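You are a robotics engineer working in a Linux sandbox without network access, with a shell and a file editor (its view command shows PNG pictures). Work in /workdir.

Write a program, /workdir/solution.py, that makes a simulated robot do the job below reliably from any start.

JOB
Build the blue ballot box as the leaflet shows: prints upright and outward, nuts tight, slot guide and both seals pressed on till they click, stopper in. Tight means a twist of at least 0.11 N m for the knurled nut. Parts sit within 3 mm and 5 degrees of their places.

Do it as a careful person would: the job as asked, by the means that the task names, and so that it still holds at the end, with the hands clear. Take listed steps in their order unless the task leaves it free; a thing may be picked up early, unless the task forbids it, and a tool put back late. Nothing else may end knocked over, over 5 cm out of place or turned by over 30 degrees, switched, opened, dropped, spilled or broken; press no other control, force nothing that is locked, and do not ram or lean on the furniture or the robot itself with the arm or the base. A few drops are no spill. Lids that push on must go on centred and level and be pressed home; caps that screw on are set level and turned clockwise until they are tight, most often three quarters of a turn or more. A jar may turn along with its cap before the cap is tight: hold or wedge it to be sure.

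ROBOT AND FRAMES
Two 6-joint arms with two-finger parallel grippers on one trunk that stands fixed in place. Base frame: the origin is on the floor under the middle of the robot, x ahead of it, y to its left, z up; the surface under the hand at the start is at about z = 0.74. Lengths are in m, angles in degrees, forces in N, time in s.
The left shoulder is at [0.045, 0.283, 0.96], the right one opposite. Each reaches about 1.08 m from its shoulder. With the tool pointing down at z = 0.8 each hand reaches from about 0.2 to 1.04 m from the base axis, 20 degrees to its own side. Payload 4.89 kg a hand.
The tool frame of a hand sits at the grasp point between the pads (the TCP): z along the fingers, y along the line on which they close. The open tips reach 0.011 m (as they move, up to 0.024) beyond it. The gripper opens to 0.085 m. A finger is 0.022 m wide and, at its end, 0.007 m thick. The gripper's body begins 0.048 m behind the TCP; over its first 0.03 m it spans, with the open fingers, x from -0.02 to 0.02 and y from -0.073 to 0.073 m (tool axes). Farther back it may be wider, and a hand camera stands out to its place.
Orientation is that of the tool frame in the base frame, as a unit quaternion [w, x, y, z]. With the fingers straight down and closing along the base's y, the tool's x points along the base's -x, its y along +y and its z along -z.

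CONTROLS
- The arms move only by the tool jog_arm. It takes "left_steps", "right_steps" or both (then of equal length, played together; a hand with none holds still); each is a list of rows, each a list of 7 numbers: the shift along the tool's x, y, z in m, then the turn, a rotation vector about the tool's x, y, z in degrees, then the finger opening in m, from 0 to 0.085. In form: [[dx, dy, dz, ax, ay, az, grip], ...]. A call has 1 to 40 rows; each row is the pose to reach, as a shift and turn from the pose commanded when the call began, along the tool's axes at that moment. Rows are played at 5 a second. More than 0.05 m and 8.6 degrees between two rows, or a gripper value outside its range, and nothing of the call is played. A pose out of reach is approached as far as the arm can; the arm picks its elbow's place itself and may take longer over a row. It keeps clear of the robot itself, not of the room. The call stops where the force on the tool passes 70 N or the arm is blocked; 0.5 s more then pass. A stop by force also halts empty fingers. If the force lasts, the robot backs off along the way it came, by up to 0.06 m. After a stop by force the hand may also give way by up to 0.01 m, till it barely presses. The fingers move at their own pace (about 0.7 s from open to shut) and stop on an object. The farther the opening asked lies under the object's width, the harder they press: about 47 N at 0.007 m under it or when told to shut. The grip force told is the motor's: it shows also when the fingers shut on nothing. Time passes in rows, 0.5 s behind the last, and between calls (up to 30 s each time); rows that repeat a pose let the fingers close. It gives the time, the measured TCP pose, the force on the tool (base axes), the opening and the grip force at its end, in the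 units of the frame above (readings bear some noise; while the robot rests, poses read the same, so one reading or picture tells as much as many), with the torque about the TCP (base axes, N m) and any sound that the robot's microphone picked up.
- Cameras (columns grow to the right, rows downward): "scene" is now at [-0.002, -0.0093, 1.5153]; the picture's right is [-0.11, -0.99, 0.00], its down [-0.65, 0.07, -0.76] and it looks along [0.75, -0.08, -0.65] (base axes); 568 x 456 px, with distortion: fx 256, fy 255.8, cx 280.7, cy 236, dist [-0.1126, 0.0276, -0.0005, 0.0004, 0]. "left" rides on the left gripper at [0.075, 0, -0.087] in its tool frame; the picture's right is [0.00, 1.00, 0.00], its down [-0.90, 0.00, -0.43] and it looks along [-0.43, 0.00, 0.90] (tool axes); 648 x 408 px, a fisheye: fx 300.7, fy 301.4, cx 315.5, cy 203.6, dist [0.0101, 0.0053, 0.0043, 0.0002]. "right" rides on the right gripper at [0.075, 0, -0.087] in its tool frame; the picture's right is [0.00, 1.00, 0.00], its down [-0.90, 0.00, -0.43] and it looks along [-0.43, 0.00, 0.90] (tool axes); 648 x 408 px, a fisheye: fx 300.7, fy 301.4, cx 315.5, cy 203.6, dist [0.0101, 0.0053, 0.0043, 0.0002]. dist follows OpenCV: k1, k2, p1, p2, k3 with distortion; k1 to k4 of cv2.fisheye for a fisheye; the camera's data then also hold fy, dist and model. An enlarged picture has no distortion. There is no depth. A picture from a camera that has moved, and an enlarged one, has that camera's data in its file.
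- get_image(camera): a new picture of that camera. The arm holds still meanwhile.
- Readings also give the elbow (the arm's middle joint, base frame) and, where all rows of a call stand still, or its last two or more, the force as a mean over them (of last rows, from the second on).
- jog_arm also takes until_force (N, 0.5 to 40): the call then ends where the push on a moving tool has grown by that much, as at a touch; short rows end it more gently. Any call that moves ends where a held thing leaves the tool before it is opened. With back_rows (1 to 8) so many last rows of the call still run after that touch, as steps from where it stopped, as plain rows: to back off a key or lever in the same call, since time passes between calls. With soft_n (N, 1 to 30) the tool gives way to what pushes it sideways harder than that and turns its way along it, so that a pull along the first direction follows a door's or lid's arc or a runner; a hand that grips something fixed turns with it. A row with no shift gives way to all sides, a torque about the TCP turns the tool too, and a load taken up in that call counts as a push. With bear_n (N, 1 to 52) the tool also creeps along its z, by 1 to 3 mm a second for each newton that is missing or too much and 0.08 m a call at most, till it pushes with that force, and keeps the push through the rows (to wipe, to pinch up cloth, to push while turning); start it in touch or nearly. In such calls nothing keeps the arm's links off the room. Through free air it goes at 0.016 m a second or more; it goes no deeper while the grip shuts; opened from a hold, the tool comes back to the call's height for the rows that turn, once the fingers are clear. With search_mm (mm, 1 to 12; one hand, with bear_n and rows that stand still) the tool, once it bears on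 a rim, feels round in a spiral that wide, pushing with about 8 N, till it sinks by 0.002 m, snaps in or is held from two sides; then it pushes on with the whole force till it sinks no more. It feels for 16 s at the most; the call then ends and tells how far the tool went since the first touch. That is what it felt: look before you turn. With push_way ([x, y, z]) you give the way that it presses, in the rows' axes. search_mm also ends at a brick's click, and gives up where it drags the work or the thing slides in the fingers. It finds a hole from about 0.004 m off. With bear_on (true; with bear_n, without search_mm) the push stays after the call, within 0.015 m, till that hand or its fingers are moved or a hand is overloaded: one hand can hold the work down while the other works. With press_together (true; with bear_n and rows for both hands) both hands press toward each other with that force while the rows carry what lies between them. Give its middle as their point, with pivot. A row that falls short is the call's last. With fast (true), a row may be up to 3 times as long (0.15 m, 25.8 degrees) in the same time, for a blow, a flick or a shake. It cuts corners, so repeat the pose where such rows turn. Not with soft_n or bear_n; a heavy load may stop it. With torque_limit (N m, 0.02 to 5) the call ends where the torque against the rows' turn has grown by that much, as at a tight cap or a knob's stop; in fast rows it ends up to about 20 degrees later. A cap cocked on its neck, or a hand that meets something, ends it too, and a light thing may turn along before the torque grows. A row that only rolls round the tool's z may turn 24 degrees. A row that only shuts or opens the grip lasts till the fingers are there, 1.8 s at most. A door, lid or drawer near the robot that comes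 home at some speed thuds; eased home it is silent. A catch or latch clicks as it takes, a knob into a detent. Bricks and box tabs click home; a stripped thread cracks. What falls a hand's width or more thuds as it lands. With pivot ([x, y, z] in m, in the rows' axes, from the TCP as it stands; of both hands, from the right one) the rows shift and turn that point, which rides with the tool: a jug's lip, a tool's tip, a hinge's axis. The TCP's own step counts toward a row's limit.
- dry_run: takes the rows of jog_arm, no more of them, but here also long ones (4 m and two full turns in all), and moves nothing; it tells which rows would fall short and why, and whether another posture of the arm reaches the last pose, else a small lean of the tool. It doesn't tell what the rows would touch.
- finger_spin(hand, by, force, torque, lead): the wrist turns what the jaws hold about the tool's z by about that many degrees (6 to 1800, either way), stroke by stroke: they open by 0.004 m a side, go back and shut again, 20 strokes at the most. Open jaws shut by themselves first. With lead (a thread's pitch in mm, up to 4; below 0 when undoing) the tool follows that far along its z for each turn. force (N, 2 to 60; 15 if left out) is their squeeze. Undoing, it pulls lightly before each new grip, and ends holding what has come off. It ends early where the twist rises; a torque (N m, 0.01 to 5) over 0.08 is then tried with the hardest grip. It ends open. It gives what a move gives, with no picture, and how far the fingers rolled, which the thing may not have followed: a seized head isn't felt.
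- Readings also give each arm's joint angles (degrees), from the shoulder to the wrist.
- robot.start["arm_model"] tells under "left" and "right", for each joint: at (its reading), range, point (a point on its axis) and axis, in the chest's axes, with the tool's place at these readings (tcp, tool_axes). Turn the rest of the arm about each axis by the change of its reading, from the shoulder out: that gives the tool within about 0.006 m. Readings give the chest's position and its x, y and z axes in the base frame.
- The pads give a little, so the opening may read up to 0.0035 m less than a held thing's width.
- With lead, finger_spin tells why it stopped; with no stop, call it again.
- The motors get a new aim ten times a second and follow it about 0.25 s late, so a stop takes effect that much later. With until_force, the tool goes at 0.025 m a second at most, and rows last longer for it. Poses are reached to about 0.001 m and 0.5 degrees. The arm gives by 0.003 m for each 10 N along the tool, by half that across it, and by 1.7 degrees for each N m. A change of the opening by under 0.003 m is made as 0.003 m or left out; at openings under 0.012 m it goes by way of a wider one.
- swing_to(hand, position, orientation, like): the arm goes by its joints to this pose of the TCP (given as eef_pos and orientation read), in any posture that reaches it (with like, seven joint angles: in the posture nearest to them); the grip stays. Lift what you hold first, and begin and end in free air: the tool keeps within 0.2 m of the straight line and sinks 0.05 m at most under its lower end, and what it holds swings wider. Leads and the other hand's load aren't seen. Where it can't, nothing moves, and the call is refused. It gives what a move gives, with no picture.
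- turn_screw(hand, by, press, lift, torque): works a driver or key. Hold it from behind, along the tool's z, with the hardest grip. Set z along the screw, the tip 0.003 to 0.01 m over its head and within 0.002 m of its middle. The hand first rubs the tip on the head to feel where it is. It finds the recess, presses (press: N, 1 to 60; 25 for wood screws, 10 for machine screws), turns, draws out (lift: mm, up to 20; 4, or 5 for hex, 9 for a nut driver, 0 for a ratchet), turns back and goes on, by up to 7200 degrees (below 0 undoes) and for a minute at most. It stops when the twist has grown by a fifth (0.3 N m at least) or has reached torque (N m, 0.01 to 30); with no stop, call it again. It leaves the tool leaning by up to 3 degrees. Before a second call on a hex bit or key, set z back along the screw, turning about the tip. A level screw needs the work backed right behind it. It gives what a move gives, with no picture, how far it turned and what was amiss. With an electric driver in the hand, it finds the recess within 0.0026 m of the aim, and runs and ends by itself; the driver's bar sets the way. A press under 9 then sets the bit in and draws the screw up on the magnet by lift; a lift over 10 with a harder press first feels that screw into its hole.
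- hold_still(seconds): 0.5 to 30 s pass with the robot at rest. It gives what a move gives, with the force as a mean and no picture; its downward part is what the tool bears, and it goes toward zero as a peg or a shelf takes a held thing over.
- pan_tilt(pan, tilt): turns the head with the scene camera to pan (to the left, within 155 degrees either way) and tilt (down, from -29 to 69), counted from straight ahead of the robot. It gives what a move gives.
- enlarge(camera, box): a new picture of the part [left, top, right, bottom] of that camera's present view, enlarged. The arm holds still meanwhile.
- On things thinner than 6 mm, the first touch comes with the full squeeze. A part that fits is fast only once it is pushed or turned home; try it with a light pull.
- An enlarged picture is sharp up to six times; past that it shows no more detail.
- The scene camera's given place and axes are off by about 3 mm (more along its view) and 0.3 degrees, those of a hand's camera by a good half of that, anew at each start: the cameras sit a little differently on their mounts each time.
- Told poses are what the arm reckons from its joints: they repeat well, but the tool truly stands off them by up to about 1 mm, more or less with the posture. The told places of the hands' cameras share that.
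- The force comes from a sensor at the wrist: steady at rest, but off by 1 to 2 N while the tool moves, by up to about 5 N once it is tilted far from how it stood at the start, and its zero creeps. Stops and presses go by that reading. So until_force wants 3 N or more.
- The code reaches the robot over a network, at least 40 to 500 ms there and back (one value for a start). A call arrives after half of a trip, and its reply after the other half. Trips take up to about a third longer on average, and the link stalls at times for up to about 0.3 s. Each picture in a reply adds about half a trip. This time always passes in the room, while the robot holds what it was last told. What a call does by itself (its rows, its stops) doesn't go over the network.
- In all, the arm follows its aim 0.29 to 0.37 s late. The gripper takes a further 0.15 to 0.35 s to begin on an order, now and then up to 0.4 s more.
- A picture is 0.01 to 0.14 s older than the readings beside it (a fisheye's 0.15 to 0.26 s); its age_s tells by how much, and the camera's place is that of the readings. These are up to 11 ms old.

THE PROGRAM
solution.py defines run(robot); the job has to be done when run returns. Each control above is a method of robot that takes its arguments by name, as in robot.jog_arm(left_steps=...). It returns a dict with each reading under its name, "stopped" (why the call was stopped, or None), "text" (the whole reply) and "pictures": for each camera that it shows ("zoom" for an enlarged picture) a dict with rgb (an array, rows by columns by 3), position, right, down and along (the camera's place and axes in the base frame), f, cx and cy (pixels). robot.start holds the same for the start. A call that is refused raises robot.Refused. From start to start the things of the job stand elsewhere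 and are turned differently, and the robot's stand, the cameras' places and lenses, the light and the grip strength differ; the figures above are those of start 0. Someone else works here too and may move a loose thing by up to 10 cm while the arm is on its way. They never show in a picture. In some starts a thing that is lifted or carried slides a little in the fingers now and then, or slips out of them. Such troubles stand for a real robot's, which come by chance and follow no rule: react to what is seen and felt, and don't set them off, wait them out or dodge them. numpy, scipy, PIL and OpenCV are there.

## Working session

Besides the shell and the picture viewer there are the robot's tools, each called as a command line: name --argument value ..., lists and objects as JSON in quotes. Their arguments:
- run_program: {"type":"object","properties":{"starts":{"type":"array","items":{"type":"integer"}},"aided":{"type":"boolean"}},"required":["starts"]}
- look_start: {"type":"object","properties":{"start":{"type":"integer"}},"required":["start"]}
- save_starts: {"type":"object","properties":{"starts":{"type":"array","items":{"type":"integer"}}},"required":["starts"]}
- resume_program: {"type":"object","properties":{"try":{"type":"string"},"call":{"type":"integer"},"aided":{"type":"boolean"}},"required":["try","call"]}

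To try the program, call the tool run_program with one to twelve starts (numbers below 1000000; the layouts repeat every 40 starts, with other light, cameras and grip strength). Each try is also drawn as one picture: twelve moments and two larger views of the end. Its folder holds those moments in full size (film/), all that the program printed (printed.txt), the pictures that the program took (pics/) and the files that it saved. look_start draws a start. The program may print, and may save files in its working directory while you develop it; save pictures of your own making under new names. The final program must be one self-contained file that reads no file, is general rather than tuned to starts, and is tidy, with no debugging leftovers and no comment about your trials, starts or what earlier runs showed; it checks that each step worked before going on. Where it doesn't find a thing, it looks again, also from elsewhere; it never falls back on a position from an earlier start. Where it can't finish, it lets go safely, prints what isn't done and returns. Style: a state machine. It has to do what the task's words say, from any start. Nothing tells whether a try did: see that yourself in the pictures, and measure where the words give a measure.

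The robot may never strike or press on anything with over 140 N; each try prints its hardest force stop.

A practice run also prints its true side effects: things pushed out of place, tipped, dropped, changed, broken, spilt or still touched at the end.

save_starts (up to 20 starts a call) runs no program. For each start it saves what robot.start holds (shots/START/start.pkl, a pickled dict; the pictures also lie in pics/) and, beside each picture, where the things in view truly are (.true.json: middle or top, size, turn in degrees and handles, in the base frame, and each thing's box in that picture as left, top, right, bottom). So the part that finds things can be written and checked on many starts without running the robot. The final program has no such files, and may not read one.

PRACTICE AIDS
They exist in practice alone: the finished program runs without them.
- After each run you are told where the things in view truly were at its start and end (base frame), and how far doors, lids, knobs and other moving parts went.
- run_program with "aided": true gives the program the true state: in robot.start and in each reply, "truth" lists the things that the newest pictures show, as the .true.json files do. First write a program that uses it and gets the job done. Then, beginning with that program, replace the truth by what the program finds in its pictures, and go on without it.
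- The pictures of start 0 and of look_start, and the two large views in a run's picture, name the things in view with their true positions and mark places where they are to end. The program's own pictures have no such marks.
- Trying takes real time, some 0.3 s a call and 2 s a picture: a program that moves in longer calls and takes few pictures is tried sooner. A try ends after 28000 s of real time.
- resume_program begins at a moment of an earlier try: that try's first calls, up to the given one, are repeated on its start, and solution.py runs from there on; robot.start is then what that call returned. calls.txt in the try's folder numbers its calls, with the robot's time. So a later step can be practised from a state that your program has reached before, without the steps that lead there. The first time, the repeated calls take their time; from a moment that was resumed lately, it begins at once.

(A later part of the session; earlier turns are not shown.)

```bash
cd /workdir/dev; cat p8_skills.py
```

```text
# ---------------------------------------------------------------- looking

SPOTS = [(0.72, 0.22), (0.93, 0.22), (0.93, 0.04), (0.72, 0.04),
         (0.72, -0.62), (0.93, -0.62), (0.93, -0.38), (0.72, -0.38), (0.72, -0.15), (0.93, -0.15)]
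HELD = np.array([1.2 * MM, 0.4 * MM, 1.2 * MM, 0.4, 2.5, 0.4])
IN_PLANE = np.array([1, 0, 1, 0, 1, 0])
PADS = at(z=0.014)


def fit_near(view, shape, pose, spreads, screens):
    """The shape's pose within the first spread, or within a later one where that fits better; else None."""
    best, best_share = None, 0.45
    for spread in spreads:
        seen, share = locate([view], shape, pose, spread, screens)
        if share > best_share:
            best, best_share = seen, share + 0.05
        if best_share > 0.85:
            break
    return best


class Crew:
    """Both arms at the bench: moving about and looking at things."""

    def __init__(self, robot):
        self.robot = robot
        self.right, self.left = Arm(robot, "right"), Arm(robot, "left")
        self.bench = Bench()

    def other(self, arm):
        return self.left if arm is self.right else self.right

    def obstacles(self, arm, *without, berth=BERTH):
        other = self.other(arm)
        return np.vstack([self.bench.boxes(arm.load, other.load, *without), other.space(other.pose, berth)])

    def go(self, arm, goal):
        stops = arm.route(goal, self.obstacles(arm)) or arm.route(goal, self.obstacles(arm, berth=0.0))
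        if not stops:
            raise Trouble(f"the {arm.name} hand has no free way")
        arm.travel(stops)

    def park(self, arm):
        goal = at(0.45, 0.5 * arm.side, 1.05) @ DOWN
        if apart(arm.pose, goal) > 0.01:
            self.go(arm, goal)

    def view(self, arm, points):
        view, other = arm.view(points), self.other(arm)
        view.screens.append((hand_shape(other.gap), other.pose))
        return view

    def scan(self, spots, yaw=0.0):
        """A view of the table round each of these spots."""
        views = []
        for x, y in spots:
            arm, point = self.left if y > 0 else self.right, np.array([x, y, TABLE])
            self.park(self.other(arm))
            self.go(arm, arm.within_reach(arm.sighting(point, 0.42, yaw * arm.side, 60 * (x - 0.8))))
            if arm.trust < 0.85 and arm.gap > WIDE - 3 * MM:
                arm.calibrate()
            views.append(self.view(arm, point + np.array([(0.15 * i, 0.17 * j, 0) for i, j in SIGNS])))
        return views

    def search(self, kind):
        """Looks for a missing thing: where it was last, then all over, then all over from the side."""
        rounds = [(SPOTS, 0), ([(x - 0.04, y - 0.06) for x, y in SPOTS], -35)]
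        if kind in self.bench.last_seen:
            rounds = [([self.bench.last_seen[kind]], yaw) for yaw in (0, -35)] + rounds
        for spots, yaw in rounds:
            if self.bench.loose(kind) and kind not in self.bench.last_seen:
                break
            self.bench.survey(self.scan(spots, yaw))
        self.bench.last_seen.pop(kind, None)
        if not self.bench.loose(kind):
            raise Trouble(f"no {kind} is to be seen")

    def find_again(self, thing):
        """Finds a thing that wasn't at its place: moved along with its carrier, or else on its own."""
        root = self.bench.root(thing)
        if len(self.bench.with_riders(root)) > 1:
            if self.bench.find_moved(root, self.scan([root.pose[:2, 3]])[0]) or self.bench.with_riders(thing)[1:]:
                return
        if thing.kind not in PANELS:
            self.bench.forget(thing)
            self.search(thing.kind)

    def measure(self, arm, thing):
        """The thing's pose in a new picture; None if it isn't about where it was."""
        view = self.view(arm, apply(thing.pose, thing.shape.corners))
        return fit_near(view, thing.shape, thing.pose, [thing.spread(), thing.spread(4)], self.bench.screens(thing))

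    def update(self, arm, thing):
        """Measures a thing anew, and makes sure that the plan for it still holds."""
        before, pose = thing.pose, self.measure(arm, thing)
        if pose is None:
            raise Trouble(f"the {thing.kind} isn't where it was", thing)
        self.bench.move(thing, pose)
        if apart(before, pose) > 8 * MM:
            raise Trouble(f"the {thing.kind} has been moved")

    def measure_load(self, arm, view, free=1.0):
        """Finds how the load lies in the fingers; free weights the ways in which it may have shifted."""
        thing, pads = arm.load, arm.pose @ PADS
        spreads = [HELD * np.maximum(free * (1 + scale * IN_PLANE), 0.01) for scale in (0, 4)]
        seen = fit_near(view, thing.shape.moved(inv(PADS) @ arm.hold), pads, spreads, self.bench.screens(thing))
        if seen is None:
            raise Trouble(f"the {thing.kind} can't be made out in the fingers")
        arm.hold = inv(arm.pose) @ seen @ inv(PADS) @ arm.hold
        thing.pose = arm.pose @ arm.hold

    def own_look(self, arm):
        """Measures the load with its hand's camera, which sees a panel only edge on."""
        view = self.view(arm, apply(arm.load.pose, arm.load.shape.corners))
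        self.measure_load(arm, view, 1 - IN_PLANE if arm.load.kind in PANELS else 1.0)

    def side_look(self, drop):
        """Measures the right hand's panel against the base with the left camera, from clear of its way down."""
        left, right, base = self.left, self.right, self.bench.one("base")
        panel = right.load
        obstacles = np.vstack([self.obstacles(left), right.space(at(z=-drop) @ right.pose)])
        poses = [left.sighting(panel.pose[:3, 3], distance, yaw, 45) for distance in (0.33, 0.4) for yaw in range(-100, 31, 10)]
        costs = [left.strain([T], left.gap, obstacles) - 3 * abs(T[:3, 2] @ panel.pose[:3, 1]) for T in poses]
        if np.isinf(min(costs)):
            raise Trouble("the left hand can't get a look at the panel")
        self.go(left, poses[np.argmin(costs)])
        view = self.view(left, np.vstack([apply(thing.pose, thing.shape.corners) for thing in (panel, base)]))
        seen = fit_near(view, BASE, base.pose, [RESTING * [0.5, 0.5, 1.7, 0.7, 0.7, 0.15]], self.bench.screens(base))
        if seen is not None:
            view.camera = base.pose @ inv(seen) @ view.camera
        self.measure_load(right, view, IN_PLANE)

    def rod_shift(self, arm, seat):
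        """How far the seat's rod stands from where the plate puts it."""
        base = self.bench.one("base")
        shaft = Shape([rod(seat.corner, FLOOR + POST_HIGH + PLATE)])
        view = self.view(arm, apply(base.pose, shaft.corners))
        seen = fit_near(view, shaft, base.pose, [[0.7 * MM, 0.7 * MM, 0.2 * MM, 0.01, 0.01, 0.01]], self.bench.screens(base))
        return np.eye(4) if seen is None else at(*(seen - base.pose)[:2, 3])

    def confirm(self, arm, thing):
        """Sees that a part sits in its place, looking a second time from farther off if need be."""
        pose = self.measure(arm, thing)
        if pose is None:
            self.go(arm, arm.within_reach(arm.sighting(apply(thing.pose, thing.shape.corners).mean(0), 0.28, 20, 15)))
            pose = self.measure(arm, thing)
        if pose is None or apart(pose, thing.pose) > 3 * MM or lean_of(pose) > 4:
            raise Trouble(f"the {thing.kind} doesn't sit in its place", thing)
        return pose


def print_faces(view, panel):
    """Whether the print, with its red tick in the upper half, is on the side that the view shows."""
    x, z = np.meshgrid(np.arange(-30, 31) * MM, np.arange(5, 105) * MM)
    red = sample(np.float32(tinted(view, "red")[0]), view.project(apply(panel.pose, np.dstack([x, 0 * x, z])))) > 0.5
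    if red.sum() > 40 and z[red].mean() < PANEL_HIGH / 2 * MM:
        raise Trouble("a printed panel stands on its head")
    return red.sum() > 40


# ---------------------------------------------------------------- handling

PROBES = [(0, 0), (1.2, 0), (-1.2, 0), (0, 1.3), (0, -1.3), (1.2, 1.3), (-1.2, -1.3), (1.2, -1.3), (-1.2, 1.3)]
HANDOVER = site(660, 50, 920, -90)
NUT_PITCH, STROKE, TIGHT = 0.8 * MM, 320, 0.16


class Builder(Crew):
    """The hands' skills; each raises Trouble where it finds that it didn't work."""

    def take(self, arm, thing, grip):
        arm.grip = grip.width + SPARE
        self.go(arm, thing.pose @ grip.pose @ at(z=-STAND_OFF))
        self.update(arm, thing)
        self.close_on(arm, thing, grip)

    def close_on(self, arm, thing, grip):
        T = thing.pose @ grip.pose
        near = T @ at(z=-0.025)
        arm.play(arm.line(arm.aim, near, 0.015) + arm.line(near, T, 0.005) + [T], until_force=6)
        if apart(arm.pose, T) > 4 * MM:
            raise Trouble(f"the fingers met something on the way to the {thing.kind}", thing)
        arm.fingers(0.0)
        if not arm.grips(grip.width):
            raise Trouble(f"the fingers missed the {thing.kind}", thing)
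        thing.width = grip.width
        arm.hold = inv(arm.pose) @ thing.pose
        arm.hold[1, 3] = inv(grip.pose)[1, 3]

    def pick(self, arm, things, ways):
        """Lifts the first of the things that the hand can carry along one of the ways; gives that way."""
        for thing in things:
            obstacles = self.obstacles(arm, thing)
            choice = best_grip(arm, thing, ways, obstacles, obstacles)
            if choice:
                self.take(arm, thing, choice[0])
                arm.load, thing.carrier = thing, None
                arm.shift(at(z=LIFTS[thing.kind]) @ arm.aim, 0.01)
                return choice[1]
        raise Trouble(f"the {arm.name} hand can't get at the {things[0].kind}")

    def let_go(self, arm):
        arm.load = None
        arm.fingers(min(WIDE, max(13 * MM, arm.gap + 8 * MM)))
        arm.shift(arm.within_reach(arm.aim @ at(z=-STAND_OFF)))

    def slide(self, arm, thing, goal):
        """Pinches a thing that carries others and slides it along the table."""
        family = self.bench.with_riders(thing)
        choice = best_grip(arm, thing, [sliding(thing.pose, goal, 0.015)], self.obstacles(arm), self.obstacles(arm, *family))
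        if not choice:
            raise Trouble(f"the {arm.name} hand can't get at the {thing.kind}")
        self.take(arm, thing, choice[0])
        arm.play([T @ inv(arm.hold) for T in sliding(thing.pose, goal, 0.005)], until_force=25)
        self.bench.move(thing, arm.pose @ arm.hold)
        self.let_go(arm)
        self.update(arm, thing)

    def set_down(self, arm, pose):
        thing = arm.load
        self.go(arm, at(z=0.02) @ pose @ inv(arm.hold))
        self.own_look(arm)
        arm.shift(at(z=6 * MM) @ pose @ inv(arm.hold))
        arm.sink(np.arange(1, 11) * MM, 4)
        self.let_go(arm)
        thing.pose = pose

    def put_aside(self, thing, avoid=()):
        """Stands a thing upright on a free spot of the table."""
        ways = [[at(z=0.02) @ T, T] for T in free_places(self.bench, self.right, thing, avoid)]
        self.set_down(self.right, self.pick(self.right, [thing], ways)[-1])

    def put_away(self, arm, avoid=()):
        """Sets whatever the hand holds on a free spot of the table."""
        if arm.load:
            self.set_down(arm, free_places(self.bench, arm, arm.load, avoid)[0])

    def draw_back(self, arm):
        """Frees an empty hand along its fingers, and raises a full one."""
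        if arm.load and arm.pose[2, 3] < 0.99:
            arm.shift(arm.within_reach(at(z=min(0.13, 1.0 - arm.pose[2, 3])) @ arm.aim), 0.01)
        elif not arm.load and clearance(arm.body(arm.pose, arm.gap), self.bench.boxes()) < 0.03:
            self.let_go(arm)

    def pass_panel(self, kind):
        """The left hand draws a panel from the rack, and the right takes it over by its top edge."""
        left, right = self.left, self.right
        if not left.load:
            self.pick(left, self.bench.loose(kind), [[]])
        self.go(right, right.sighting(apply(HANDOVER, [0, 0, 0.055]), 0.22, 15, 45))
        panel, grip = left.load, taking_over(kind)
        self.go(left, HANDOVER @ inv(left.hold))
        face = self.view(right, apply(panel.pose, panel.shape.corners))
        self.measure_load(left, face)
        facing_away = kind == "printed" and not print_faces(face, panel)
        if angle_between(panel.pose, HANDOVER) > 2:
            self.go(left, HANDOVER @ inv(left.hold))
        right.grip = 0.02
        self.go(right, panel.pose @ grip.pose @ at(z=-0.04))
        self.measure_load(left, self.view(right, apply(panel.pose, panel.shape.corners)), 2 * (1 - IN_PLANE))
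        self.close_on(right, panel, grip)
        right.load, right.hold = panel, right.hold @ rz(180 * facing_away)
        self.let_go(left)
        self.go(left, at(0.6, 0.35, 1.05) @ pointing(-90, 40))

    def align(self, arm, seat):
        """Brings the load over its seat and measures both; gives the pose in which it will sit."""
        host, top = self.bench.one(seat.host), self.bench.one("top")
        poses = seat.poses(self.bench)
        costs = [way_strain(arm, seat.way(T), inv(arm.hold), arm.load.width, self.obstacles(arm)) for T in poses]
        local = inv(host.pose) @ poses[np.argmin(costs)]

        def over():
            return at(z=seat.hover) @ host.pose @ local @ inv(arm.hold)

        aside = [at(*y * host.pose[:3, 1]) @ over() for y in (-0.12, 0.12)] if seat.kind == "top" else [over()]
        self.go(arm, max(aside, key=arm.slack))
        self.update(arm, top if top.fitted else host)
        for _ in range(3):
            if apart(over(), arm.pose) > 3 * MM or angle_between(over(), arm.pose) > 1.5:
                arm.shift(over())
            self.own_look(arm)
            if seat.kind in PANELS:
                self.side_look(seat.hover)
            if apart(over(), arm.pose) < 4 * MM and angle_between(over(), arm.pose) < 2:
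                break
        return (np.eye(4) if seat.corner is None else self.rod_shift(arm, seat)) @ host.pose @ local

    def settle(self, arm, pose):
        """Moves the load's foot to that pose, making up for how the arm misses its aim."""
        aim = pose @ inv(arm.hold)
        for _ in range(3):
            arm.play(arm.line(arm.aim, aim, 0.005) + [aim])
            miss = (pose - arm.load.pose)[:3, 3]
            if norm(miss[:2]) < 0.45 * MM:
                break
            aim = at(*0.7 * miss) @ aim

    def insert(self, arm, seat, pose):
        """Feels the load into its opening, trying round the aim where it catches, and lowers it till it rests."""
        def height():
            return (arm.load.pose - pose)[2, 3]

        for x, y in PROBES:
            self.settle(arm, pose @ site(x, y, 3) @ at(z=seat.entry))
            arm.sink(np.arange(1, 10) * 0.8 * MM, 4)
            if height() < seat.entry - 2.6 * MM:
                break
            arm.shift(at(z=4 * MM) @ arm.aim)
        else:
            raise Trouble(f"the {seat.kind} doesn't find its opening")
        for force in (6, 12, 20):
            near = max(MM, height() - seat.rest - 3 * MM)
            arm.sink([*np.arange(5 * MM, near, 5 * MM), *(near + np.arange(7) * MM)], force)
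            if height() < seat.rest + 2 * MM:
                return
        raise Trouble(f"the {seat.kind} sticks on its way down")

    def fit(self, seat):
        """Fetches a part and sets it in its seat."""
        arm = self.right
        if not arm.load and not self.bench.loose(seat.kind):
            self.search(seat.kind)
        if not arm.load and seat.kind in PANELS:
            self.pass_panel(seat.kind)
        elif not arm.load:
            self.park(self.left)
            things = sorted(self.bench.loose(seat.kind), key=lambda thing: norm(thing.pose[:3, 3] - arm.shoulder))
            if lean_of(things[0].pose) > 45:
                self.put_aside(things[0], FINISHED.boxes(self.bench.one("base").pose))
            self.pick(arm, things, [seat.way(T) for T in seat.poses(self.bench)])
        thing, pose = arm.load, self.align(arm, seat)
        self.insert(arm, seat, pose)
        arm.load, thing.pose = None, at(z=seat.rest) @ pose
        self.let_go(arm)
        seen = self.confirm(arm, thing)
        if seat.kind in ("top", "guide", "nut"):
            thing.pose = at(*seen[:2, 3], thing.pose[2, 3]) @ rz(yaw_of(seen))
        thing.carrier, thing.fitted, seat.part = self.bench.one(seat.host), True, thing

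    def screw_down(self, seat):
        """Runs the nut down its rod in long strokes, then tries that it is tight."""
        arm, nut = self.right, seat.part
        plate = seat.poses(self.bench)[0][2, 3]

        def round_nut(back=0.0):
            return arm.tool((nut.pose @ GRIPS["nut"][0].pose)[:3, 3] + back * UP, -UP, arm.twist(arm.aim))

        arm.grip = 0.028
        self.go(arm, round_nut(0.035))
        arm.play(arm.line(arm.aim, round_nut(), 0.005), until_force=6)
        stopped = False
        for _ in range(16):
            arm.grip = 0.028
            arm.roll(arm.twist(arm.aim) - STROKE / 2)
            pose = self.measure(arm, nut)
            if pose is None:
                raise Trouble("the nut isn't between the fingers", nut)
            nut.pose = at(*pose[:3, 3]) @ rz(yaw_of(nut.pose))
            if stopped and nut.pose[2, 3] < plate + 1.5 * MM:
                break
            if apart(arm.pose, round_nut()) > MM or lean_of(arm.aim @ DOWN) > 0.7:
                arm.shift(round_nut())
            arm.grip = 0.017
            stopped = arm.roll(STROKE, NUT_PITCH * STROKE / 360, torque_limit=TIGHT + 0.04)
        else:
            raise Trouble("the nut doesn't run down")
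        arm.roll(90)
        reply = arm.read(self.robot.finger_spin(hand=arm.name, by=360, lead=NUT_PITCH / MM, torque=TIGHT))
        arm.aim = arm.pose
        self.let_go(arm)
        if "rose to the torque" not in reply["text"]:
            raise Trouble("the nut isn't tight")

    def press_home(self, seat):
        """Presses on the part's top with the fingertips, harder each time, till it clicks."""
        arm, thing = self.right, seat.part
        arm.grip = 0.0 if thing.kind == "seal" else 0.013
        tips = [T @ at(z=thing.shape.high[2]) @ DOWN @ at(z=-finger_tip(arm.grip)) for T in all_round(seat.symmetry, thing.pose)]
        touch = min(tips, key=lambda T: abs(arm.twist(T) - arm.twist(arm.aim)) + 360 * (abs(arm.twist(T)) > 172))
        arm.fingers(arm.grip)
        self.go(arm, at(z=0.025) @ touch)
        arm.sink([*np.arange(5, 21, 5) * MM, *np.arange(21, 31) * MM], 4)
        if apart(arm.pose, touch) > 3 * MM:
            raise Trouble(f"the fingertips missed the {thing.kind}", thing)
        for force in (24, 38, 52):
            if not arm.clicked():
                arm.play([arm.aim] * 10, bear_n=force)
                arm.aim = arm.pose
        arm.shift(at(z=0.05) @ touch)
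        if not arm.clicked():
            raise Trouble(f"the {thing.kind} doesn't click")
        thing.pose = at(z=seat.poses(self.bench)[0][2, 3] - thing.pose[2, 3]) @ thing.pose
```

```bash
cd /workdir/dev; cat lv.py sub.py build.sh resume.sh tr.sh fakeall.sh; cat fake.py; ls ../runs; ls ../runs/022_start36 | head -20
```

```text
exec(open('/workdir/dev/tools.py').read())
import functools
@functools.lru_cache(8)
def log_of(run): return load(run)
def case(run,i,k=0):
    e=log_of(run)[i]; f=e['fits'][k]; v=view_of(e); v.camera=f['camera']
    shape=Shape([Solid(p) for p in f['solids']],f['lines']); screens=[(SHAPES[n],T) for n,T in f['screens']]
    return v,shape,f,screens
def overlay(v,shape,poses,screens,gain=1.4,size=None,crop=False):
    im=np.clip(v.rgb[...,::-1]*gain,0,255).astype(np.uint8); uvs=[]
    for T,col in zip(poses,[(0,255,0),(0,0,255),(255,255,0)]):
        if T is None: continue
        uv=v.project(apply(T,outline(v,shape,T,screens,6)[0])); uvs.append(uv)
        for u,w in uv: cv2.circle(im,(int(u*16),int(w*16)),16,col,-1,cv2.LINE_AA,4)
    if crop:
        a=np.vstack(uvs); o=np.maximum(a.min(0)-25,0).astype(int); h=(a.max(0)+25).astype(int); im=im[o[1]:h[1],o[0]:h[0]]
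    if size: s=size/max(im.shape[:2]); im=cv2.resize(im,None,fx=s,fy=s,interpolation=cv2.INTER_AREA if s<1 else cv2.INTER_CUBIC)
    return im
def tile(ims,cols,name='/tmp/m.png',labels=None):
    h=max(i.shape[0] for i in ims); w=max(i.shape[1] for i in ims); rows=-(-len(ims)//cols); out=np.zeros((h*rows,w*cols,3),np.uint8)
    for k,im in enumerate(ims):
        y,x=h*(k//cols),w*(k%cols); out[y:y+im.shape[0],x:x+im.shape[1]]=im
        if labels: cv2.putText(out,labels[k],(x+4,y+18),0,0.6,(0,255,255),2)
    cv2.imwrite(name,out)
def diff(A, B): return '%s %s' % (np.round((A - B)[:3, 3] * 1000, 1), np.round(rotvec_of(A @ inv(B)), 1))
if __name__=='__main__' and len(sys.argv)>1 and sys.argv[0].endswith('lv.py'):
    ims=[];lab=[]
    for a in sys.argv[1:]:
        run,i,*k=a.split(':'); e=log_of(run)[int(i)]
        if not e['fits'] or k==['r']: im=np.clip(view_of(e).rgb[...,::-1]*1.4,0,255).astype(np.uint8); ims.append(cv2.resize(im,(600,600*im.shape[0]//im.shape[1])))
        else:
            v,shape,f,scr=case(run,int(i),int(k[0]) if k else 0); ims.append(overlay(v,shape,[f['seen'],f['prior']],scr,size=600))
        lab.append(a[-12:])
    tile(ims,min(3,len(ims)),labels=lab)
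def sub(f,a,b,n=1):
    f='/workdir/dev/'+f; s=open(f).read(); assert s.count(a)>=1,(f,a); assert n==0 or s.count(a)==1,('many',f,a); open(f,'w').write(s.replace(a,b))
#!/bin/sh
# usage: build.sh [extra files]
cd /workdir && cat dev/p[0-9]_*.py "$@" > solution.py && python3 -c "import ast;ast.parse(open('solution.py').read())"
#!/bin/sh
# usage: resume.sh run call [STOP_STATE] -> builds solution.py with that checkpoint
cd /workdir; dev/build.sh dev/debug.py
python3 - "$1" "$2" "$3" >> solution.py <<'P'
import sys,glob,pickle,base64
C=pickle.load(open(glob.glob('runs/%s*/cp.pkl'%sys.argv[1])[0],'rb'))
print("RESUME = '%s'"%base64.b64encode(C[int(sys.argv[2])]).decode()); print("STOP_AT = %r"%(sys.argv[3] or None))
P
#!/bin/sh
# usage: tr.sh run_start from to [keep settle]
awk -v a=${2:-0} -v b=${3:-99999} '{ if ($1+0==$1 && $1!="") n=$1; if (n>=a && n<=b) print }' /workdir/runs/$1*/trace.txt | sed -e 's/stopped in row \([0-9]*\) ([a-z]* hand): the force on the tool changed.*as far[a-z ]*/touch row \1 /' -e 's/  */ /g' -e 's/\[ /[/g' | grep -v "${4:-settle}" | cut -c1-190
export OMP_NUM_THREADS=1; cd /workdir
(python3 dev/fake.py $(seq 0 2 39) > /tmp/fa.txt 2>&1 &  python3 dev/fake.py $(seq 1 2 39) > /tmp/fb.txt 2>&1; wait); cat /tmp/fa.txt /tmp/fb.txt | grep -v "is built" | uniq -c | cut -c7-200
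"""Offline check of planning: a kinematic robot, true poses instead of pictures."""
exec(open('/workdir/dev/layouts.py').read())
import re, traceback
class Fake:
    class Refused(Exception): pass
    def __init__(s, n):
        s.start = start_of(n); s.T = {}; s.g = dict(left=.085, right=.085); s.t = 0; s.calls = 0; s.arms = {}
        for h in ('left', 'right'): s.T[h] = Arm(s, h).pose
        s.floor = None; s.width = {}
    def reply(s, stopped=None, text=''):
        r = dict(stopped=stopped, text=text)
        for h in s.T:
            x, y, z, w = Rotation.from_matrix(s.T[h][:3, :3]).as_quat()
            r.update({h + '_orientation': [w, x, y, z], h + '_eef_pos': s.T[h][:3, 3], h + '_finger_gap': max(s.g[h], s.width.get(h, 0)), h + '_contact_force': [0, 0, 0]})
        return r
    def jog_arm(s, left_steps=None, right_steps=None, until_force=None, torque_limit=None, bear_n=None):
        h, rows = ('left', left_steps) if left_steps else ('right', right_steps); T0 = s.T[h]; a = s.arms[h]; s.calls += 1; s.t += 0.7
        assert 1 <= len(rows) <= 40
        for r in rows:
            T = T0 @ nudge(r[:6]); d = inv(s.T[h]) @ T; rv = rotvec_of(d)
            assert norm(d[:3, 3]) <= 0.05 and (norm(rv) <= 8.6 or (norm(rv[:2]) < 0.01 and abs(rv[2]) <= 24)), (d[:3, 3], rv)
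            s.t += max(0.2, norm(d[:3, 3]) / 0.025 if until_force else 0)
            if a.slack(T) < 0 or abs(a.twist(T)) > 175 or abs(a.twist(T) - a.twist(s.T[h])) > 60:
                print('   !! reach', h, round(a.slack(T), 4), round(a.twist(T)), T[:3, 3]); return s.reply(text='hand out of reach')
            if s.floor is not None and until_force and T[2, 3] < s.floor: return s.reply('force')
            if abs(r[6] - s.g[h]) > 0.002: s.t += 0.8
            s.T[h], s.g[h] = T, r[6]
            if r[6] > s.width.get(h, 0) + 0.003: s.width[h] = 0
        return s.reply('torque' if torque_limit and s.strokes() else None, 'heard: snap' if bear_n else '')
    def strokes(s):
        s.nut.pose = at(z=-0.00072) @ s.nut.pose; return s.nut.pose[2, 3] < 0.8645
    def finger_spin(s, **k): s.t += 18; return s.reply(text='rose to the torque')
class B(Builder):
    def view(s, arm, points): s.robot.t += 0.5; return None
    def measure(s, arm, t): s.robot.t += 0.5; return t.pose
    def measure_load(s, *a): pass
    def rod_shift(s, *a): return np.eye(4)
    def close_on(s, arm, thing, grip):
        s.robot.width[arm.name] = 0; f = arm.fingers
        def fingers(g): s.robot.width[arm.name] = grip.width; f(g)
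        arm.fingers = fingers; Builder.close_on(s, arm, thing, grip); del arm.fingers
        tilt = lean_of(arm.pose @ DOWN)
        if (abs(tilt - 40) > 1 or inv(arm.hold)[0, 3] > 0) and arm.name == 'left' if thing.kind in PANELS else tilt > 11: s.notes.append('%s%d%s' % (thing.kind, round(tilt), 'x' * int(thing.kind in PANELS and inv(arm.hold)[0, 3] > 0)))
    def insert(s, arm, seat, pose):
        s.robot.floor = (at(z=seat.rest - 0.0005) @ pose @ inv(arm.hold))[2, 3]; Builder.insert(s, arm, seat, pose); s.robot.floor = None
    def set_down(s, arm, pose):
        s.notes.append('ASIDE:' + arm.load.kind); s.robot.floor = (pose @ inv(arm.hold))[2, 3]; Builder.set_down(s, arm, pose); s.robot.floor = None
    def screw_down(s, seat): s.robot.nut = seat.part; Builder.screw_down(s, seat)
    def press_home(s, seat):
        s.robot.floor = seat.part.pose[2, 3] + seat.part.shape.high[2] + 0.024; Builder.press_home(s, seat); s.robot.floor = None
    def slide(s, arm, t, goal):
        s.notes.append('SLIDE:%s(%d,%d,%d)' % (t.kind, *np.round((goal - t.pose)[:2, 3] * 1000), round(wrap(yaw_of(goal) - yaw_of(t.pose))))); Builder.slide(s, arm, t, goal)
fit_near = lambda *a: None
print_faces = lambda *a: True
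Arm.calibrate = lambda s: None
def trial(n):
    r = Fake(n); job = Job(r); b = job.builder = B(r); b.notes = []; r.arms = dict(left=b.left, right=b.right); t0 = time.process_time()
    b.scan(SPOTS); bench = job.bench = b.bench = bench_of(n); bench.edge = min(t.pose[0, 3] for t in bench.things) - 0.06
    bench.edge = float(np.clip(bench.one('holder').pose[0, 3] - 0.11, 0.55, 0.64))
    rng = np.random.default_rng(n); bench.fence()
    def scatter(kind, x, y):
        while True:
            P = at(bench.edge + rng.uniform(*x), rng.uniform(*y) + bench.one('base').pose[1, 3], TABLE) @ rz(rng.uniform(-100, -80))
            if clearance(SHAPES[kind].boxes(P), bench.boxes()) > 0.015: return bench.add(kind, P)
    if not bench.all('stand'): scatter('stand', (0.13, 0.19), (-0.44, -0.33))
    while len(bench.all('nut')) < 4: scatter('nut', (0.04, 0.36), (-0.45, 0.1))
    job.state = State.MAKE_ROOM
    try: job.run()
    except Exception: traceback.print_exc()
    print(n, 't', int(r.t), 'calls', r.calls, 'cpu', int(time.process_time() - t0), *b.notes, flush=True)
if __name__ == '__main__':
    for n in map(int, sys.argv[1:]): trial(n)
003_start0
004_start0
005_start0
006_start0
007_start0
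008_start0
009_start0
009_start24
009_start36
009_start7
010_start36
011_start36
012_start36
013_start36
014_start36
015_start36
016_start36
017_start36
018_start36
019_start36
020_start36
021_start39
022_start36
022_start39
022_start7
022_start8
calls.txt
cp.pkl
film
film.png
log.pkl
pics
printed.txt
solution.py
texts.txt
trace.txt
```

```bash
cd /workdir; cat runs/022_start36/trace.txt | cut -c1-170 | tail -150
```

```text
 393  916.0    see v88 nut [0.77, 0.77] [-0.1  0.2 -0.8] [-0.  -0.1  0. ]
 396  927.0    see v89 nut [0.76, 0.76] [ 0.  -0.1 -0.8] [-0.  -0.1  0. ]
 399  938.0    see v90 nut [0.76, 0.77] [ 0.   0.  -0.6] [-0.  -0.1 -0. ]
 400  944.7      ! right stopped in row 15 (right hand): the torque grew by the amount asked; the commanded pose is now the measured one [0.1 0.3 0.2] z 0.8924 gap 0.0188
 402  948.8    see v91 nut [0.79, 0.79] [ 0.2  0.1 -0.8] [-0. -0. -0.]
 404  965.4      ! right stopped: the twist at the wrist rose to the torque asked for [0.7 0.4 0. ] z 0.8928 gap 0.0297
 406  969.0   screw_down -> 0.8463 -0.1984 0.8640 yaw 45.15 lean 0.00
 406  969.0 == NUTS wall 1283 cpu 108
 406  969.0   take right nut at 0.6735 -0.2847 0.7399 yaw 0.00 lean 0.00 tilt 0
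 408  972.6    see v92 nut [0.82] [ 0.3  0.2 -0.3] [-0.  0. -0.]
 410  979.3   take -> gap 0.0195
 413  984.2    see v93 top [0.79, 0.79] [-0.   0.6  0.1] [0. 0. 0.]
 414  984.2    see v94 other [0.78, 0.79] [-0.5 -0.2  0.3] [0.3 0.1 0. ]
 415  984.2    see v95 other [0.88] [-0.7 -0.7 -0. ] [ 0. -0. -0.]
 418  992.9   settle -> [ 0.  -0.3 -0.2] [ 0.2  0.  -0.2]
 420  998.2      ! right stopped in row 7 (right hand): the force on the tool changed by as much as was asked; the commanded pose now lies on the row's line, as far along
 420  998.2   insert -> [-0.  -0.4  4.9] [-0.1 -0.  -0.3] f [0.6 1.1 0.7]
 423 1002.1    see v96 nut [0.81] [ 0.2 -0.3 -0.2] [-0. -0.  0.]
 427 1009.6    see v97 nut [0.83] [-0.5  0.  -0.1] [-0.  -0.1 -0. ]
 431 1021.2    see v98 nut [0.85] [-0.1 -0.3 -0.8] [-0.  -0.1 -0. ]
 434 1031.3    see v99 nut [0.85] [-0.2  0.5 -0.6] [ 0.  -0.1  0. ]
 437 1041.5    see v100 nut [0.84] [ 0.3 -0.4 -0.5] [-0.  -0.1 -0. ]
 440 1051.4    see v101 nut [0.79, 0.8] [-0.   0.1 -0.7] [-0. -0. -0.]
 443 1062.5    see v102 nut [0.82] [ 0.1  0.1 -0.6] [-0.  -0.1  0. ]
 446 1072.6    see v103 nut [0.82] [-0.  -0.2 -0.6] [-0. -0.  0.]
 447 1078.3      ! right stopped in row 15 (right hand): the torque grew by the amount asked; the commanded pose is now the measured one [-0.5  0.7  0.3] z 0.8921 gap 0.0
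 449 1082.4    see v104 nut [0.82] [ 0.   0.4 -0.4] [-0. -0.  0.]
 451 1098.9      ! right stopped: the twist at the wrist rose to the torque asked for [ 1.   0.8 -0.2] z 0.8924 gap 0.0297
 453 1102.7   screw_down -> 0.7160 -0.1990 0.8644 yaw 0.16 lean 0.00
 453 1102.7 == NUTS wall 1456 cpu 121
 453 1102.7   take right nut at 0.6669 -0.1990 0.7400 yaw 0.00 lean 0.00 tilt 20
 455 1106.7    see v105 nut [0.84] [ 0.1 -0.1  0. ] [0. 0. 0.]
 457 1113.4   take -> gap 0.0195
 460 1119.7    see v106 top [0.91] [-0.2 -0.4 -0.1] [-0.  0. -0.]
 461 1119.7    see v107 other [0.91] [ 0.1 -0.   0.3] [0.  0.2 0. ]
 462 1119.7    see v108 other [0.89] [-1.  -0.3 -0. ] [ 0. -0.  0.]
 463 1124.4   settle -> [-0.3  0.3 -0.1] [-0.1 -0.  -0.1]
 465 1129.5   insert -> [-0.1  0.4  5. ] [ 0.1 -0.1 -0.2] f [0.4 0.  6.2]
 468 1133.7    see v109 nut [0.78, 0.79] [-0.1  0.4 -0.1] [-0.  0.  0.]
 472 1142.8    see v110 nut [0.82] [-0.4  0.  -0. ] [-0.  -0.1 -0. ]
 475 1152.5    see v111 nut [0.78, 0.77] [ 0.  -0.3 -0.6] [ 0.  -0.1 -0. ]
 478 1163.5    see v112 nut [0.81] [-0.   0.4 -0.8] [-0.  -0.1 -0. ]
 481 1173.5    see v113 nut [0.78, 0.78] [-0.1  0.  -0.8] [ 0.  -0.1  0. ]
 484 1184.4    see v114 nut [0.77, 0.77] [ 0.2  0.  -0.5] [-0.  -0.1 -0. ]
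 487 1195.5    see v115 nut [0.79, 0.79] [-0.  -0.2 -0.8] [-0.  -0.1  0. ]
 490 1206.6    see v116 nut [0.78, 0.77] [ 0.2  0.1 -0.8] [-0.  -0.1 -0. ]
 491 1213.3      ! right stopped in row 15 (right hand): the torque grew by the amount asked; the commanded pose is now the measured one [0.4 0.9 0. ] z 0.8927 gap 0.0185
 493 1217.2    see v117 nut [0.83] [-0.2 -0.1 -0.5] [ 0.  -0.1 -0. ]
 495 1233.2      ! right stopped: the twist at the wrist rose to the torque asked for [0.9 0.7 0.3] z 0.8929 gap 0.0284
 497 1237.0   screw_down -> 0.8448 -0.0183 0.8641 yaw 0.13 lean 0.00
 497 1237.0 == NUTS wall 1638 cpu 137
 497 1237.0 == SEALS wall 1638 cpu 137
 497 1237.0   take right seal at 0.6642 -0.5065 0.7401 yaw 89.98 lean 0.00 tilt 0
 500 1243.3    see v118 seal [0.96] [ 0.  -0.1  0.4] [-0.  -0.1  0. ]
 502 1250.3   take -> gap 0.0158
 505 1257.2    see v119 top [0.77, 0.76] [ 0.5  0.  -0.1] [0.  0.  0.1]
 506 1257.2    see v120 other [0.96] [ 0.1 -0.3  0.2] [ 0. -0. -0.]
 507 1257.2    see v121 other [0.79] [-1.6 -0.3 -0. ] [ 0. -0.  0.]
 508 1262.1   settle -> [0.3 0.1 0.2] [ 0.2 -0.2 -0. ]
 510 1267.1   insert -> [ 0.2 -0.2  0.3] [ 0.2 -0.3 -0. ] f [0.5 0.9 4.2]
 513 1271.4    see v122 seal [0.98] [ 0.   0.2 -0.5] [-0.  -0.1 -0. ]
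 513 1271.4   press_home []
 516 1279.8      ! right stopped in row 14 (right hand): the force on the tool changed by as much as was asked; the commanded pose now lies on the row's line, as far alon
 517 1282.7      ! right heard: snap [-3.3 -2.4 24.5] z 0.9229 gap 0.0
 519 1285.9   press_home -> ['heard: snap']
 519 1285.9 == SEALS wall 1696 cpu 141
 519 1285.9   take right seal at 0.8524 -0.5407 0.7400 yaw 159.44 lean 0.01 tilt 0
 521 1290.9    see v123 seal [0.98] [-0.2  0.2  0.2] [-0.  -0.1 -0. ]
 523 1297.6   take -> gap 0.0155
 526 1302.8    see v124 top [0.96] [-0.6  0.3  0.2] [ 0. -0.  0.]
 527 1302.8    see v125 other [0.96] [ 0.3 -0.1  0.2] [-0.1 -0.1 -0. ]
 528 1302.8    see v126 other [0.71] [-0.1 -0.1  0. ] [-0. -0. -0.]
 529 1307.2   settle -> [ 0.  -0.1 -0.2] [ 0.  -0.3 -0. ]
 531 1312.2   insert -> [ 0.3 -0.2  0.7] [-0.1 -0.5 -0. ] f [0.  0.6 6. ]
 534 1316.5    see v127 seal [0.97] [ 0.  -0.2 -0. ] [-0.1 -0.1 -0. ]
 534 1316.5   press_home []
 537 1324.6      ! right stopped in row 14 (right hand): the force on the tool changed by as much as was asked; the commanded pose now lies on the row's line, as far alon
 538 1327.5      ! right heard: snap [-4.2  0.  23.7] z 0.9230 gap 0.0
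 540 1330.7   press_home -> ['heard: snap']
 540 1330.7 == SEALS wall 1750 cpu 143
 540 1330.7 == GUIDE wall 1750 cpu 143
 540 1330.7   take right guide at 0.7308 -0.3860 0.7400 yaw 86.41 lean 0.01 tilt 0
 542 1334.7    see v128 guide [0.76, 0.75] [ 0.2  0.3 -0.1] [-0.  0. -0.]
 544 1343.0   take -> gap 0.0281
 547 1349.7    see v129 top [0.91] [0.2 0.1 0.2] [ 0.  -0.   0.1]
 548 1349.7    see v130 other [0.93] [ 0.1 -0.4  0.6] [0.1 0.1 0.5]
 550 1355.0   settle -> [ 0.1 -0.4  0. ] [-0.3  0.3  0.5]
 552 1359.4      ! right stopped in row 4 (right hand): the force on the tool changed by as much as was asked; the commanded pose now lies on the row's line, as far along
 552 1359.4   insert -> [ 0.2 -0.1  1.5] [-0.3  0.3  0.4] f [1.  0.5 1.4]
 555 1363.2    see v131 guide [0.87] [ 0.4 -0.   0.2] [-0.  -0.   0.5]
 555 1363.2   press_home []
 558 1370.9      ! right stopped in row 12 (right hand): the force on the tool changed by as much as was asked; the commanded pose now lies on the row's line, as far alon
 560 1376.7      ! right heard: snap [-5.7 -1.9 38.8] z 0.9006 gap 0.0135
 562 1379.9   press_home -> ['heard: snap']
 562 1379.9 == GUIDE wall 1809 cpu 148
 562 1379.9 == STOPPER wall 1809 cpu 148
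 562 1379.9   take right stopper at 0.7131 -0.6164 0.7400 yaw 97.36 lean 0.32 tilt 0
 564 1384.1    see v132 stopper [0.54, 0.65] [-15.6  -0.2  -0. ] [ 0.1 -0.5  0. ]
 564 1384.1 TROUBLE the stopper has been moved | update < take < pick < fit < fit_next < step
 564 1384.1 == RECOVER wall 1815 cpu 150
 564 1384.1 == STOPPER wall 1815 cpu 150
 564 1384.1   take right stopper at 0.6975 -0.6167 0.7400 yaw 97.40 lean 0.82 tilt 0
 566 1388.0    see v133 stopper [0.53, 0.34] [0.  0.3 0.3] [-0.   0.4  0.1]
 568 1396.3 TROUBLE the fingers missed the stopper | close_on < take < pick < fit < fit_next < step
 568 1396.3 == RECOVER wall 1824 cpu 152
 570 1400.0   find_again stopper
 570 1400.0   search stopper
 572 1403.5   survey -> edge 0.592 missing []
      base 0.7813 -0.1075 0.7402 yaw 90.25 lean 0.22
      top 0.7813 -0.1084 0.8602 yaw 90.29 lean 0.07
      rack 0.8904 0.1388 0.7400 yaw -87.22 lean 0.01
      post 0.8467 -0.1973 0.7498 yaw 0.25 lean 0.22
      post 0.7160 -0.0179 0.7506 yaw 0.25 lean 0.22
      post 0.8460 -0.0173 0.7504 yaw 90.25 lean 0.22
      post 0.7167 -0.1979 0.7499 yaw 0.25 lean 0.22
      guide 0.8137 -0.1083 0.8572 yaw 90.77 lean 0.00
      stand 0.7379 -0.5347 0.7401 yaw 99.97 lean 0.01
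      seal 0.7144 -0.0187 0.8838 yaw 135.25 lean 0.22
      seal 0.8468 -0.1979 0.8830 yaw -179.75 lean 0.22
      nut 0.7148 -0.0190 0.8641 yaw 45.25 lean 0.09
      nut 0.8446 -0.0178 0.8646 yaw 0.25 lean 0.09
      nut 0.7160 -0.1992 0.8644 yaw 0.25 lean 0.07
      nut 0.8462 -0.1977 0.8641 yaw 45.25 lean 0.09
      window 0.7810 -0.0176 0.7505 yaw -179.75 lean 0.22
      window 0.7817 -0.1976 0.7498 yaw -179.75 lean 0.22
      printed 0.8463 -0.1073 0.7501 yaw 90.25 lean 0.22
      printed 0.7164 -0.1079 0.7502 yaw -89.75 lean 0.22
      holder 0.7420 0.1847 0.7397 yaw 94.65 lean 0.01
      stopper 0.7092 -0.6172 0.7471 yaw 97.46 lean 0.25
 572 1403.5 == STOPPER wall 1831 cpu 153
 572 1403.5   take right stopper at 0.7092 -0.6172 0.7471 yaw 97.46 lean 0.25 tilt 0
 574 1408.8    see v135 stopper [0.44, 0.56] [-14.4   2.2  -0. ] [ 0.  -0.4  0.5]
 574 1408.8 TROUBLE the stopper has been moved | update < take < pick < fit < fit_next < step
 574 1408.8 == RECOVER wall 1837 cpu 155
 574 1408.8 == STOPPER wall 1837 cpu 155
 574 1408.8   take right stopper at 0.6948 -0.6150 0.7470 yaw 97.93 lean 0.64 tilt 0
 576 1412.5    see v136 stopper [0.46, 0.55] [14.1 -0.6  0.2] [-0.   0.1 -0.1]
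 576 1412.5 TROUBLE the stopper has been moved | update < take < pick < fit < fit_next < step
 576 1412.5 == RECOVER wall 1842 cpu 157
 576 1412.5 == STOPPER wall 1842 cpu 157
 576 1412.5   take right stopper at 0.7089 -0.6156 0.7472 yaw 97.87 lean 0.58 tilt 0
 578 1416.5    see v137 stopper [0.51, 0.6] [-15.3   9.4  -0.1] [ 0.1 -0.3  0.1]
 578 1416.5 TROUBLE the stopper has been moved | update < take < pick < fit < fit_next < step
 578 1416.5 == RECOVER wall 1847 cpu 159
 578 1416.5 == STOPPER wall 1847 cpu 159
 578 1416.5   take right stopper at 0.6936 -0.6063 0.7470 yaw 97.97 lean 0.89 tilt 0
 580 1420.2    see v138 stopper [0.43, 0.47] [15.1 -8.6  0.2] [ 0.  -0.1 -0.1]
 580 1420.2 TROUBLE the stopper has been moved | update < take < pick < fit < fit_next < step
 580 1420.2 == GIVE_UP wall 1851 cpu 161
 581 1426.0 end wall 1854 cpu 161
```

```bash
cd /workdir; export OMP_NUM_THREADS=1; cat dev/tools.py dev/layouts.py; python3 dev/lv.py 022_start36:134:r 022_start36:132 022_start36:6:r
```

```text
import pickle,sys,numpy as np,cv2,time
np.set_printoptions(precision=4,suppress=True,linewidth=200)
import glob
for f in sorted(glob.glob('/workdir/dev/p[0-9]_*.py')): exec(compile(open(f).read(),f,'exec'))
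def load(run,name='log.pkl'): return pickle.load(open(glob.glob(f'/workdir/runs/{run}*/{name}')[0],'rb'))
def told(p):
    T=np.eye(4); R=np.stack([p['right'],p['down'],p['along']],1); u,s,v=np.linalg.svd(R); T[:3,:3]=u@v; T[:3,3]=p['position']; return T
def draw(view,items,gain=1.4,scale=1,crop=None,pad=25):
    im=np.clip(view.rgb[...,::-1]*gain,0,255).astype(np.uint8)
    uvs=[view.project(apply(T,outline(view,s,T,[(a,b) for a,b in items if b is not T],spacing=6.0/scale)[0])) for s,T in items]
    o=np.zeros(2)
    if crop and len(np.vstack(uvs)):
        a=np.vstack(uvs); o=np.maximum(a.min(0)-pad,0).astype(int); h=(a.max(0)+pad).astype(int); im=im[o[1]:h[1],o[0]:h[0]]
    im=cv2.resize(im,None,fx=scale,fy=scale,interpolation=cv2.INTER_CUBIC)
    for uv in uvs:
        for u,v in (uv-o+0.5)*scale-0.5: cv2.circle(im,(int(u*16),int(v*16)),12,(0,255,0),-1,cv2.LINE_AA,4)
    return im
def show(T): return '%.4f %.4f %.4f yaw %.2f lean %.2f'%(*T[:3,3],yaw_of(T),lean_of(T))
sys.path.insert(0,'/workdir/dev')
from mont import mont
from kin import things
def view_of(e,fix=None):
    cam=e['camera'] if fix is None else e['tool']@fix@inv(e['fix'])@inv(e['tool'])@e['camera']
    v=View(dict(rgb=cv2.imdecode(e['jpg'],1),f=e['f'],cx=e['cx'],cy=e['cy']),cam); v.screens=[(hand_shape(e['gap']),e['tool'])]; v.tool=e['tool']; return v
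def truth(s,name):
    return [at(t['centre'][0],t['centre'][1],t['foot_top_z'][0])@rz(t['yaw']) for t in things(s) if name in t['name']]
def fit_dims(views,make,q0,pose,spread,reach=(6,5,3,2),qs=2.0,screens=()):
    from scipy.optimize import least_squares
    from scipy.spatial import cKDTree
    names=list(q0); q=np.array([q0[k] for k in names],float); spread=np.array(spread,float)
    mk=lambda q: make(**dict(zip(names,q)))
    P0=pose; pose,sh=locate(views,mk(q),pose,spread,screens); q00=q.copy()
    ds=np.zeros((len(views),3))
    for span in reach:
        G=[]
        for v,d in zip(views,ds):
            T=at(*d*MM)@pose; pts,ways=outline(v,mk(q),T,screens); uv,n=across(v,T,pts,ways); o=edge_offsets(v,uv,n,span); ok=np.isfinite(o)
            G.append((uv[ok]+n[ok]*o[ok,None],n[ok],uv[ok]))
        def res(x):
            s=mk(x[:len(q)]); P=pose@nudge(x[len(q):len(q)+6]*spread); r=[(x[:len(q)]-q00)/qs]
            off=inv(P0)@P; r.append(np.r_[off[:3,3],rotvec_of(off)]/spread)
            D=x[len(q)+6:].reshape(-1,3); r.append(D.ravel()/0.15)
            for v,(g,n,u0),d in zip(views,G,D):
                T=at(*d*MM)@P; eye=apply(inv(T),v.eye); pieces=[k.edges(eye) for k in s.solids]+[(l[:-1],l[1:]) for l in s.lines]
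                a,b=(v.project(apply(T,np.vstack(p))) for p in zip(*pieces)); e=b-a; ln=norm(e)+1e-9; e=e/ln[:,None]
                t=np.clip(((u0[:,None]-a)*e).sum(2),0,ln); foot=a+e*t[...,None]; dist=norm(u0[:,None]-foot)+20*np.abs(n@e.T); k=dist.argmin(1)
                m=e[k][:,::-1]*[1,-1]; m*=np.sign((m*n).sum(1))[:,None]; z=((a[k]-g)*m).sum(1)/(0.25*span); r.append(0.5*np.sign(z)*np.sqrt(np.log1p(z*z)))
            return np.concatenate(r)
        o=least_squares(res,np.r_[q,np.zeros(6),ds.ravel()],diff_step=None,x_scale=1.0,jac=lambda x:(lambda r0:np.stack([(res(x+0.02*d)-r0)/0.02 for d in np.eye(len(x))],1))(res(x)),max_nfev=8)
        q=o.x[:len(q)]; pose=pose@nudge(o.x[len(q):len(q)+6]*spread); ds=o.x[len(q)+6:].reshape(-1,3)
    print({k:round(float(x),2) for k,x in zip(names,q)},show(pose),'shares',[round(refine([v],mk(q),at(*d*MM)@pose,[1e-4]*3+[.01]*3,screens,2)[1],2) for v,d in zip(views,ds)],ds.round(2).tolist())
    return [draw(v,[(mk(q),at(*d*MM)@pose)],crop=True) for v,d in zip(views,ds)]
class Rb: pass
def fixes(L,s):
    Rb.start=pickle.load(open(f'/workdir/shots/{s%40}/start.pkl','rb')); fix={}
    for e in L[:2]:
        a=Arm(Rb,e['hand']); a.pose=e['tool']; a.view=lambda p,e=e: view_of(e); a.calibrate(); fix[e['hand']]=a.mount_error
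    return fix
exec(open('/workdir/dev/tools.py').read())
KINDS={'ballot box base':'base','ballot box top plate':'top','corner post':'post','knurled nut':'nut','printed panel':'printed','red seal':'seal','slot guide':'guide','slot stopper':'stopper','window panel':'window'}
def start_of(s): return pickle.load(open(f'/workdir/shots/{s%40}/start.pkl','rb'))
def bench_of(s):
    b=Bench(); b.edge=0.58; T=things(s)
    for t in sorted(T,key=lambda t:t['centre'][0]):
        k=KINDS[t['name']]; P=at(t['centre'][0],t['centre'][1],t['foot_top_z'][0])@rz(t['yaw'])
        if k=='stopper' and t['tilt']>45: P=at(*t['centre'][:2],TABLE+0.009)@rz(t['yaw'])@rx(90)@at(z=-0.014)
        if k=='stopper' and 0.745<t['foot_top_z'][0]: b.add(k,P,b.add('stand',at(z=-0.007)@P))
        else: b.add(k,P)
    pans=b.all('window')+b.all('printed'); c=np.mean([p.pose[:3,3] for p in pans],0)
    rack=b.add('rack',at(c[0],c[1],TABLE)@rz(yaw_of(pans[0].pose)))
    for p,sl in zip(pans,RACK_SLOTS): p.carrier=rack; p.pose=rack.pose@sl
    f=np.array([p.pose[:3,3] for p in b.all('post')]); w=np.linalg.svd(f-f.mean(0))[2][0]
    h=b.add('holder',at(*f.mean(0)[:2],TABLE)@rz(np.degrees(np.arctan2(w[1],w[0]))))
    for p in b.all('post'): p.carrier=h
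    return b
```

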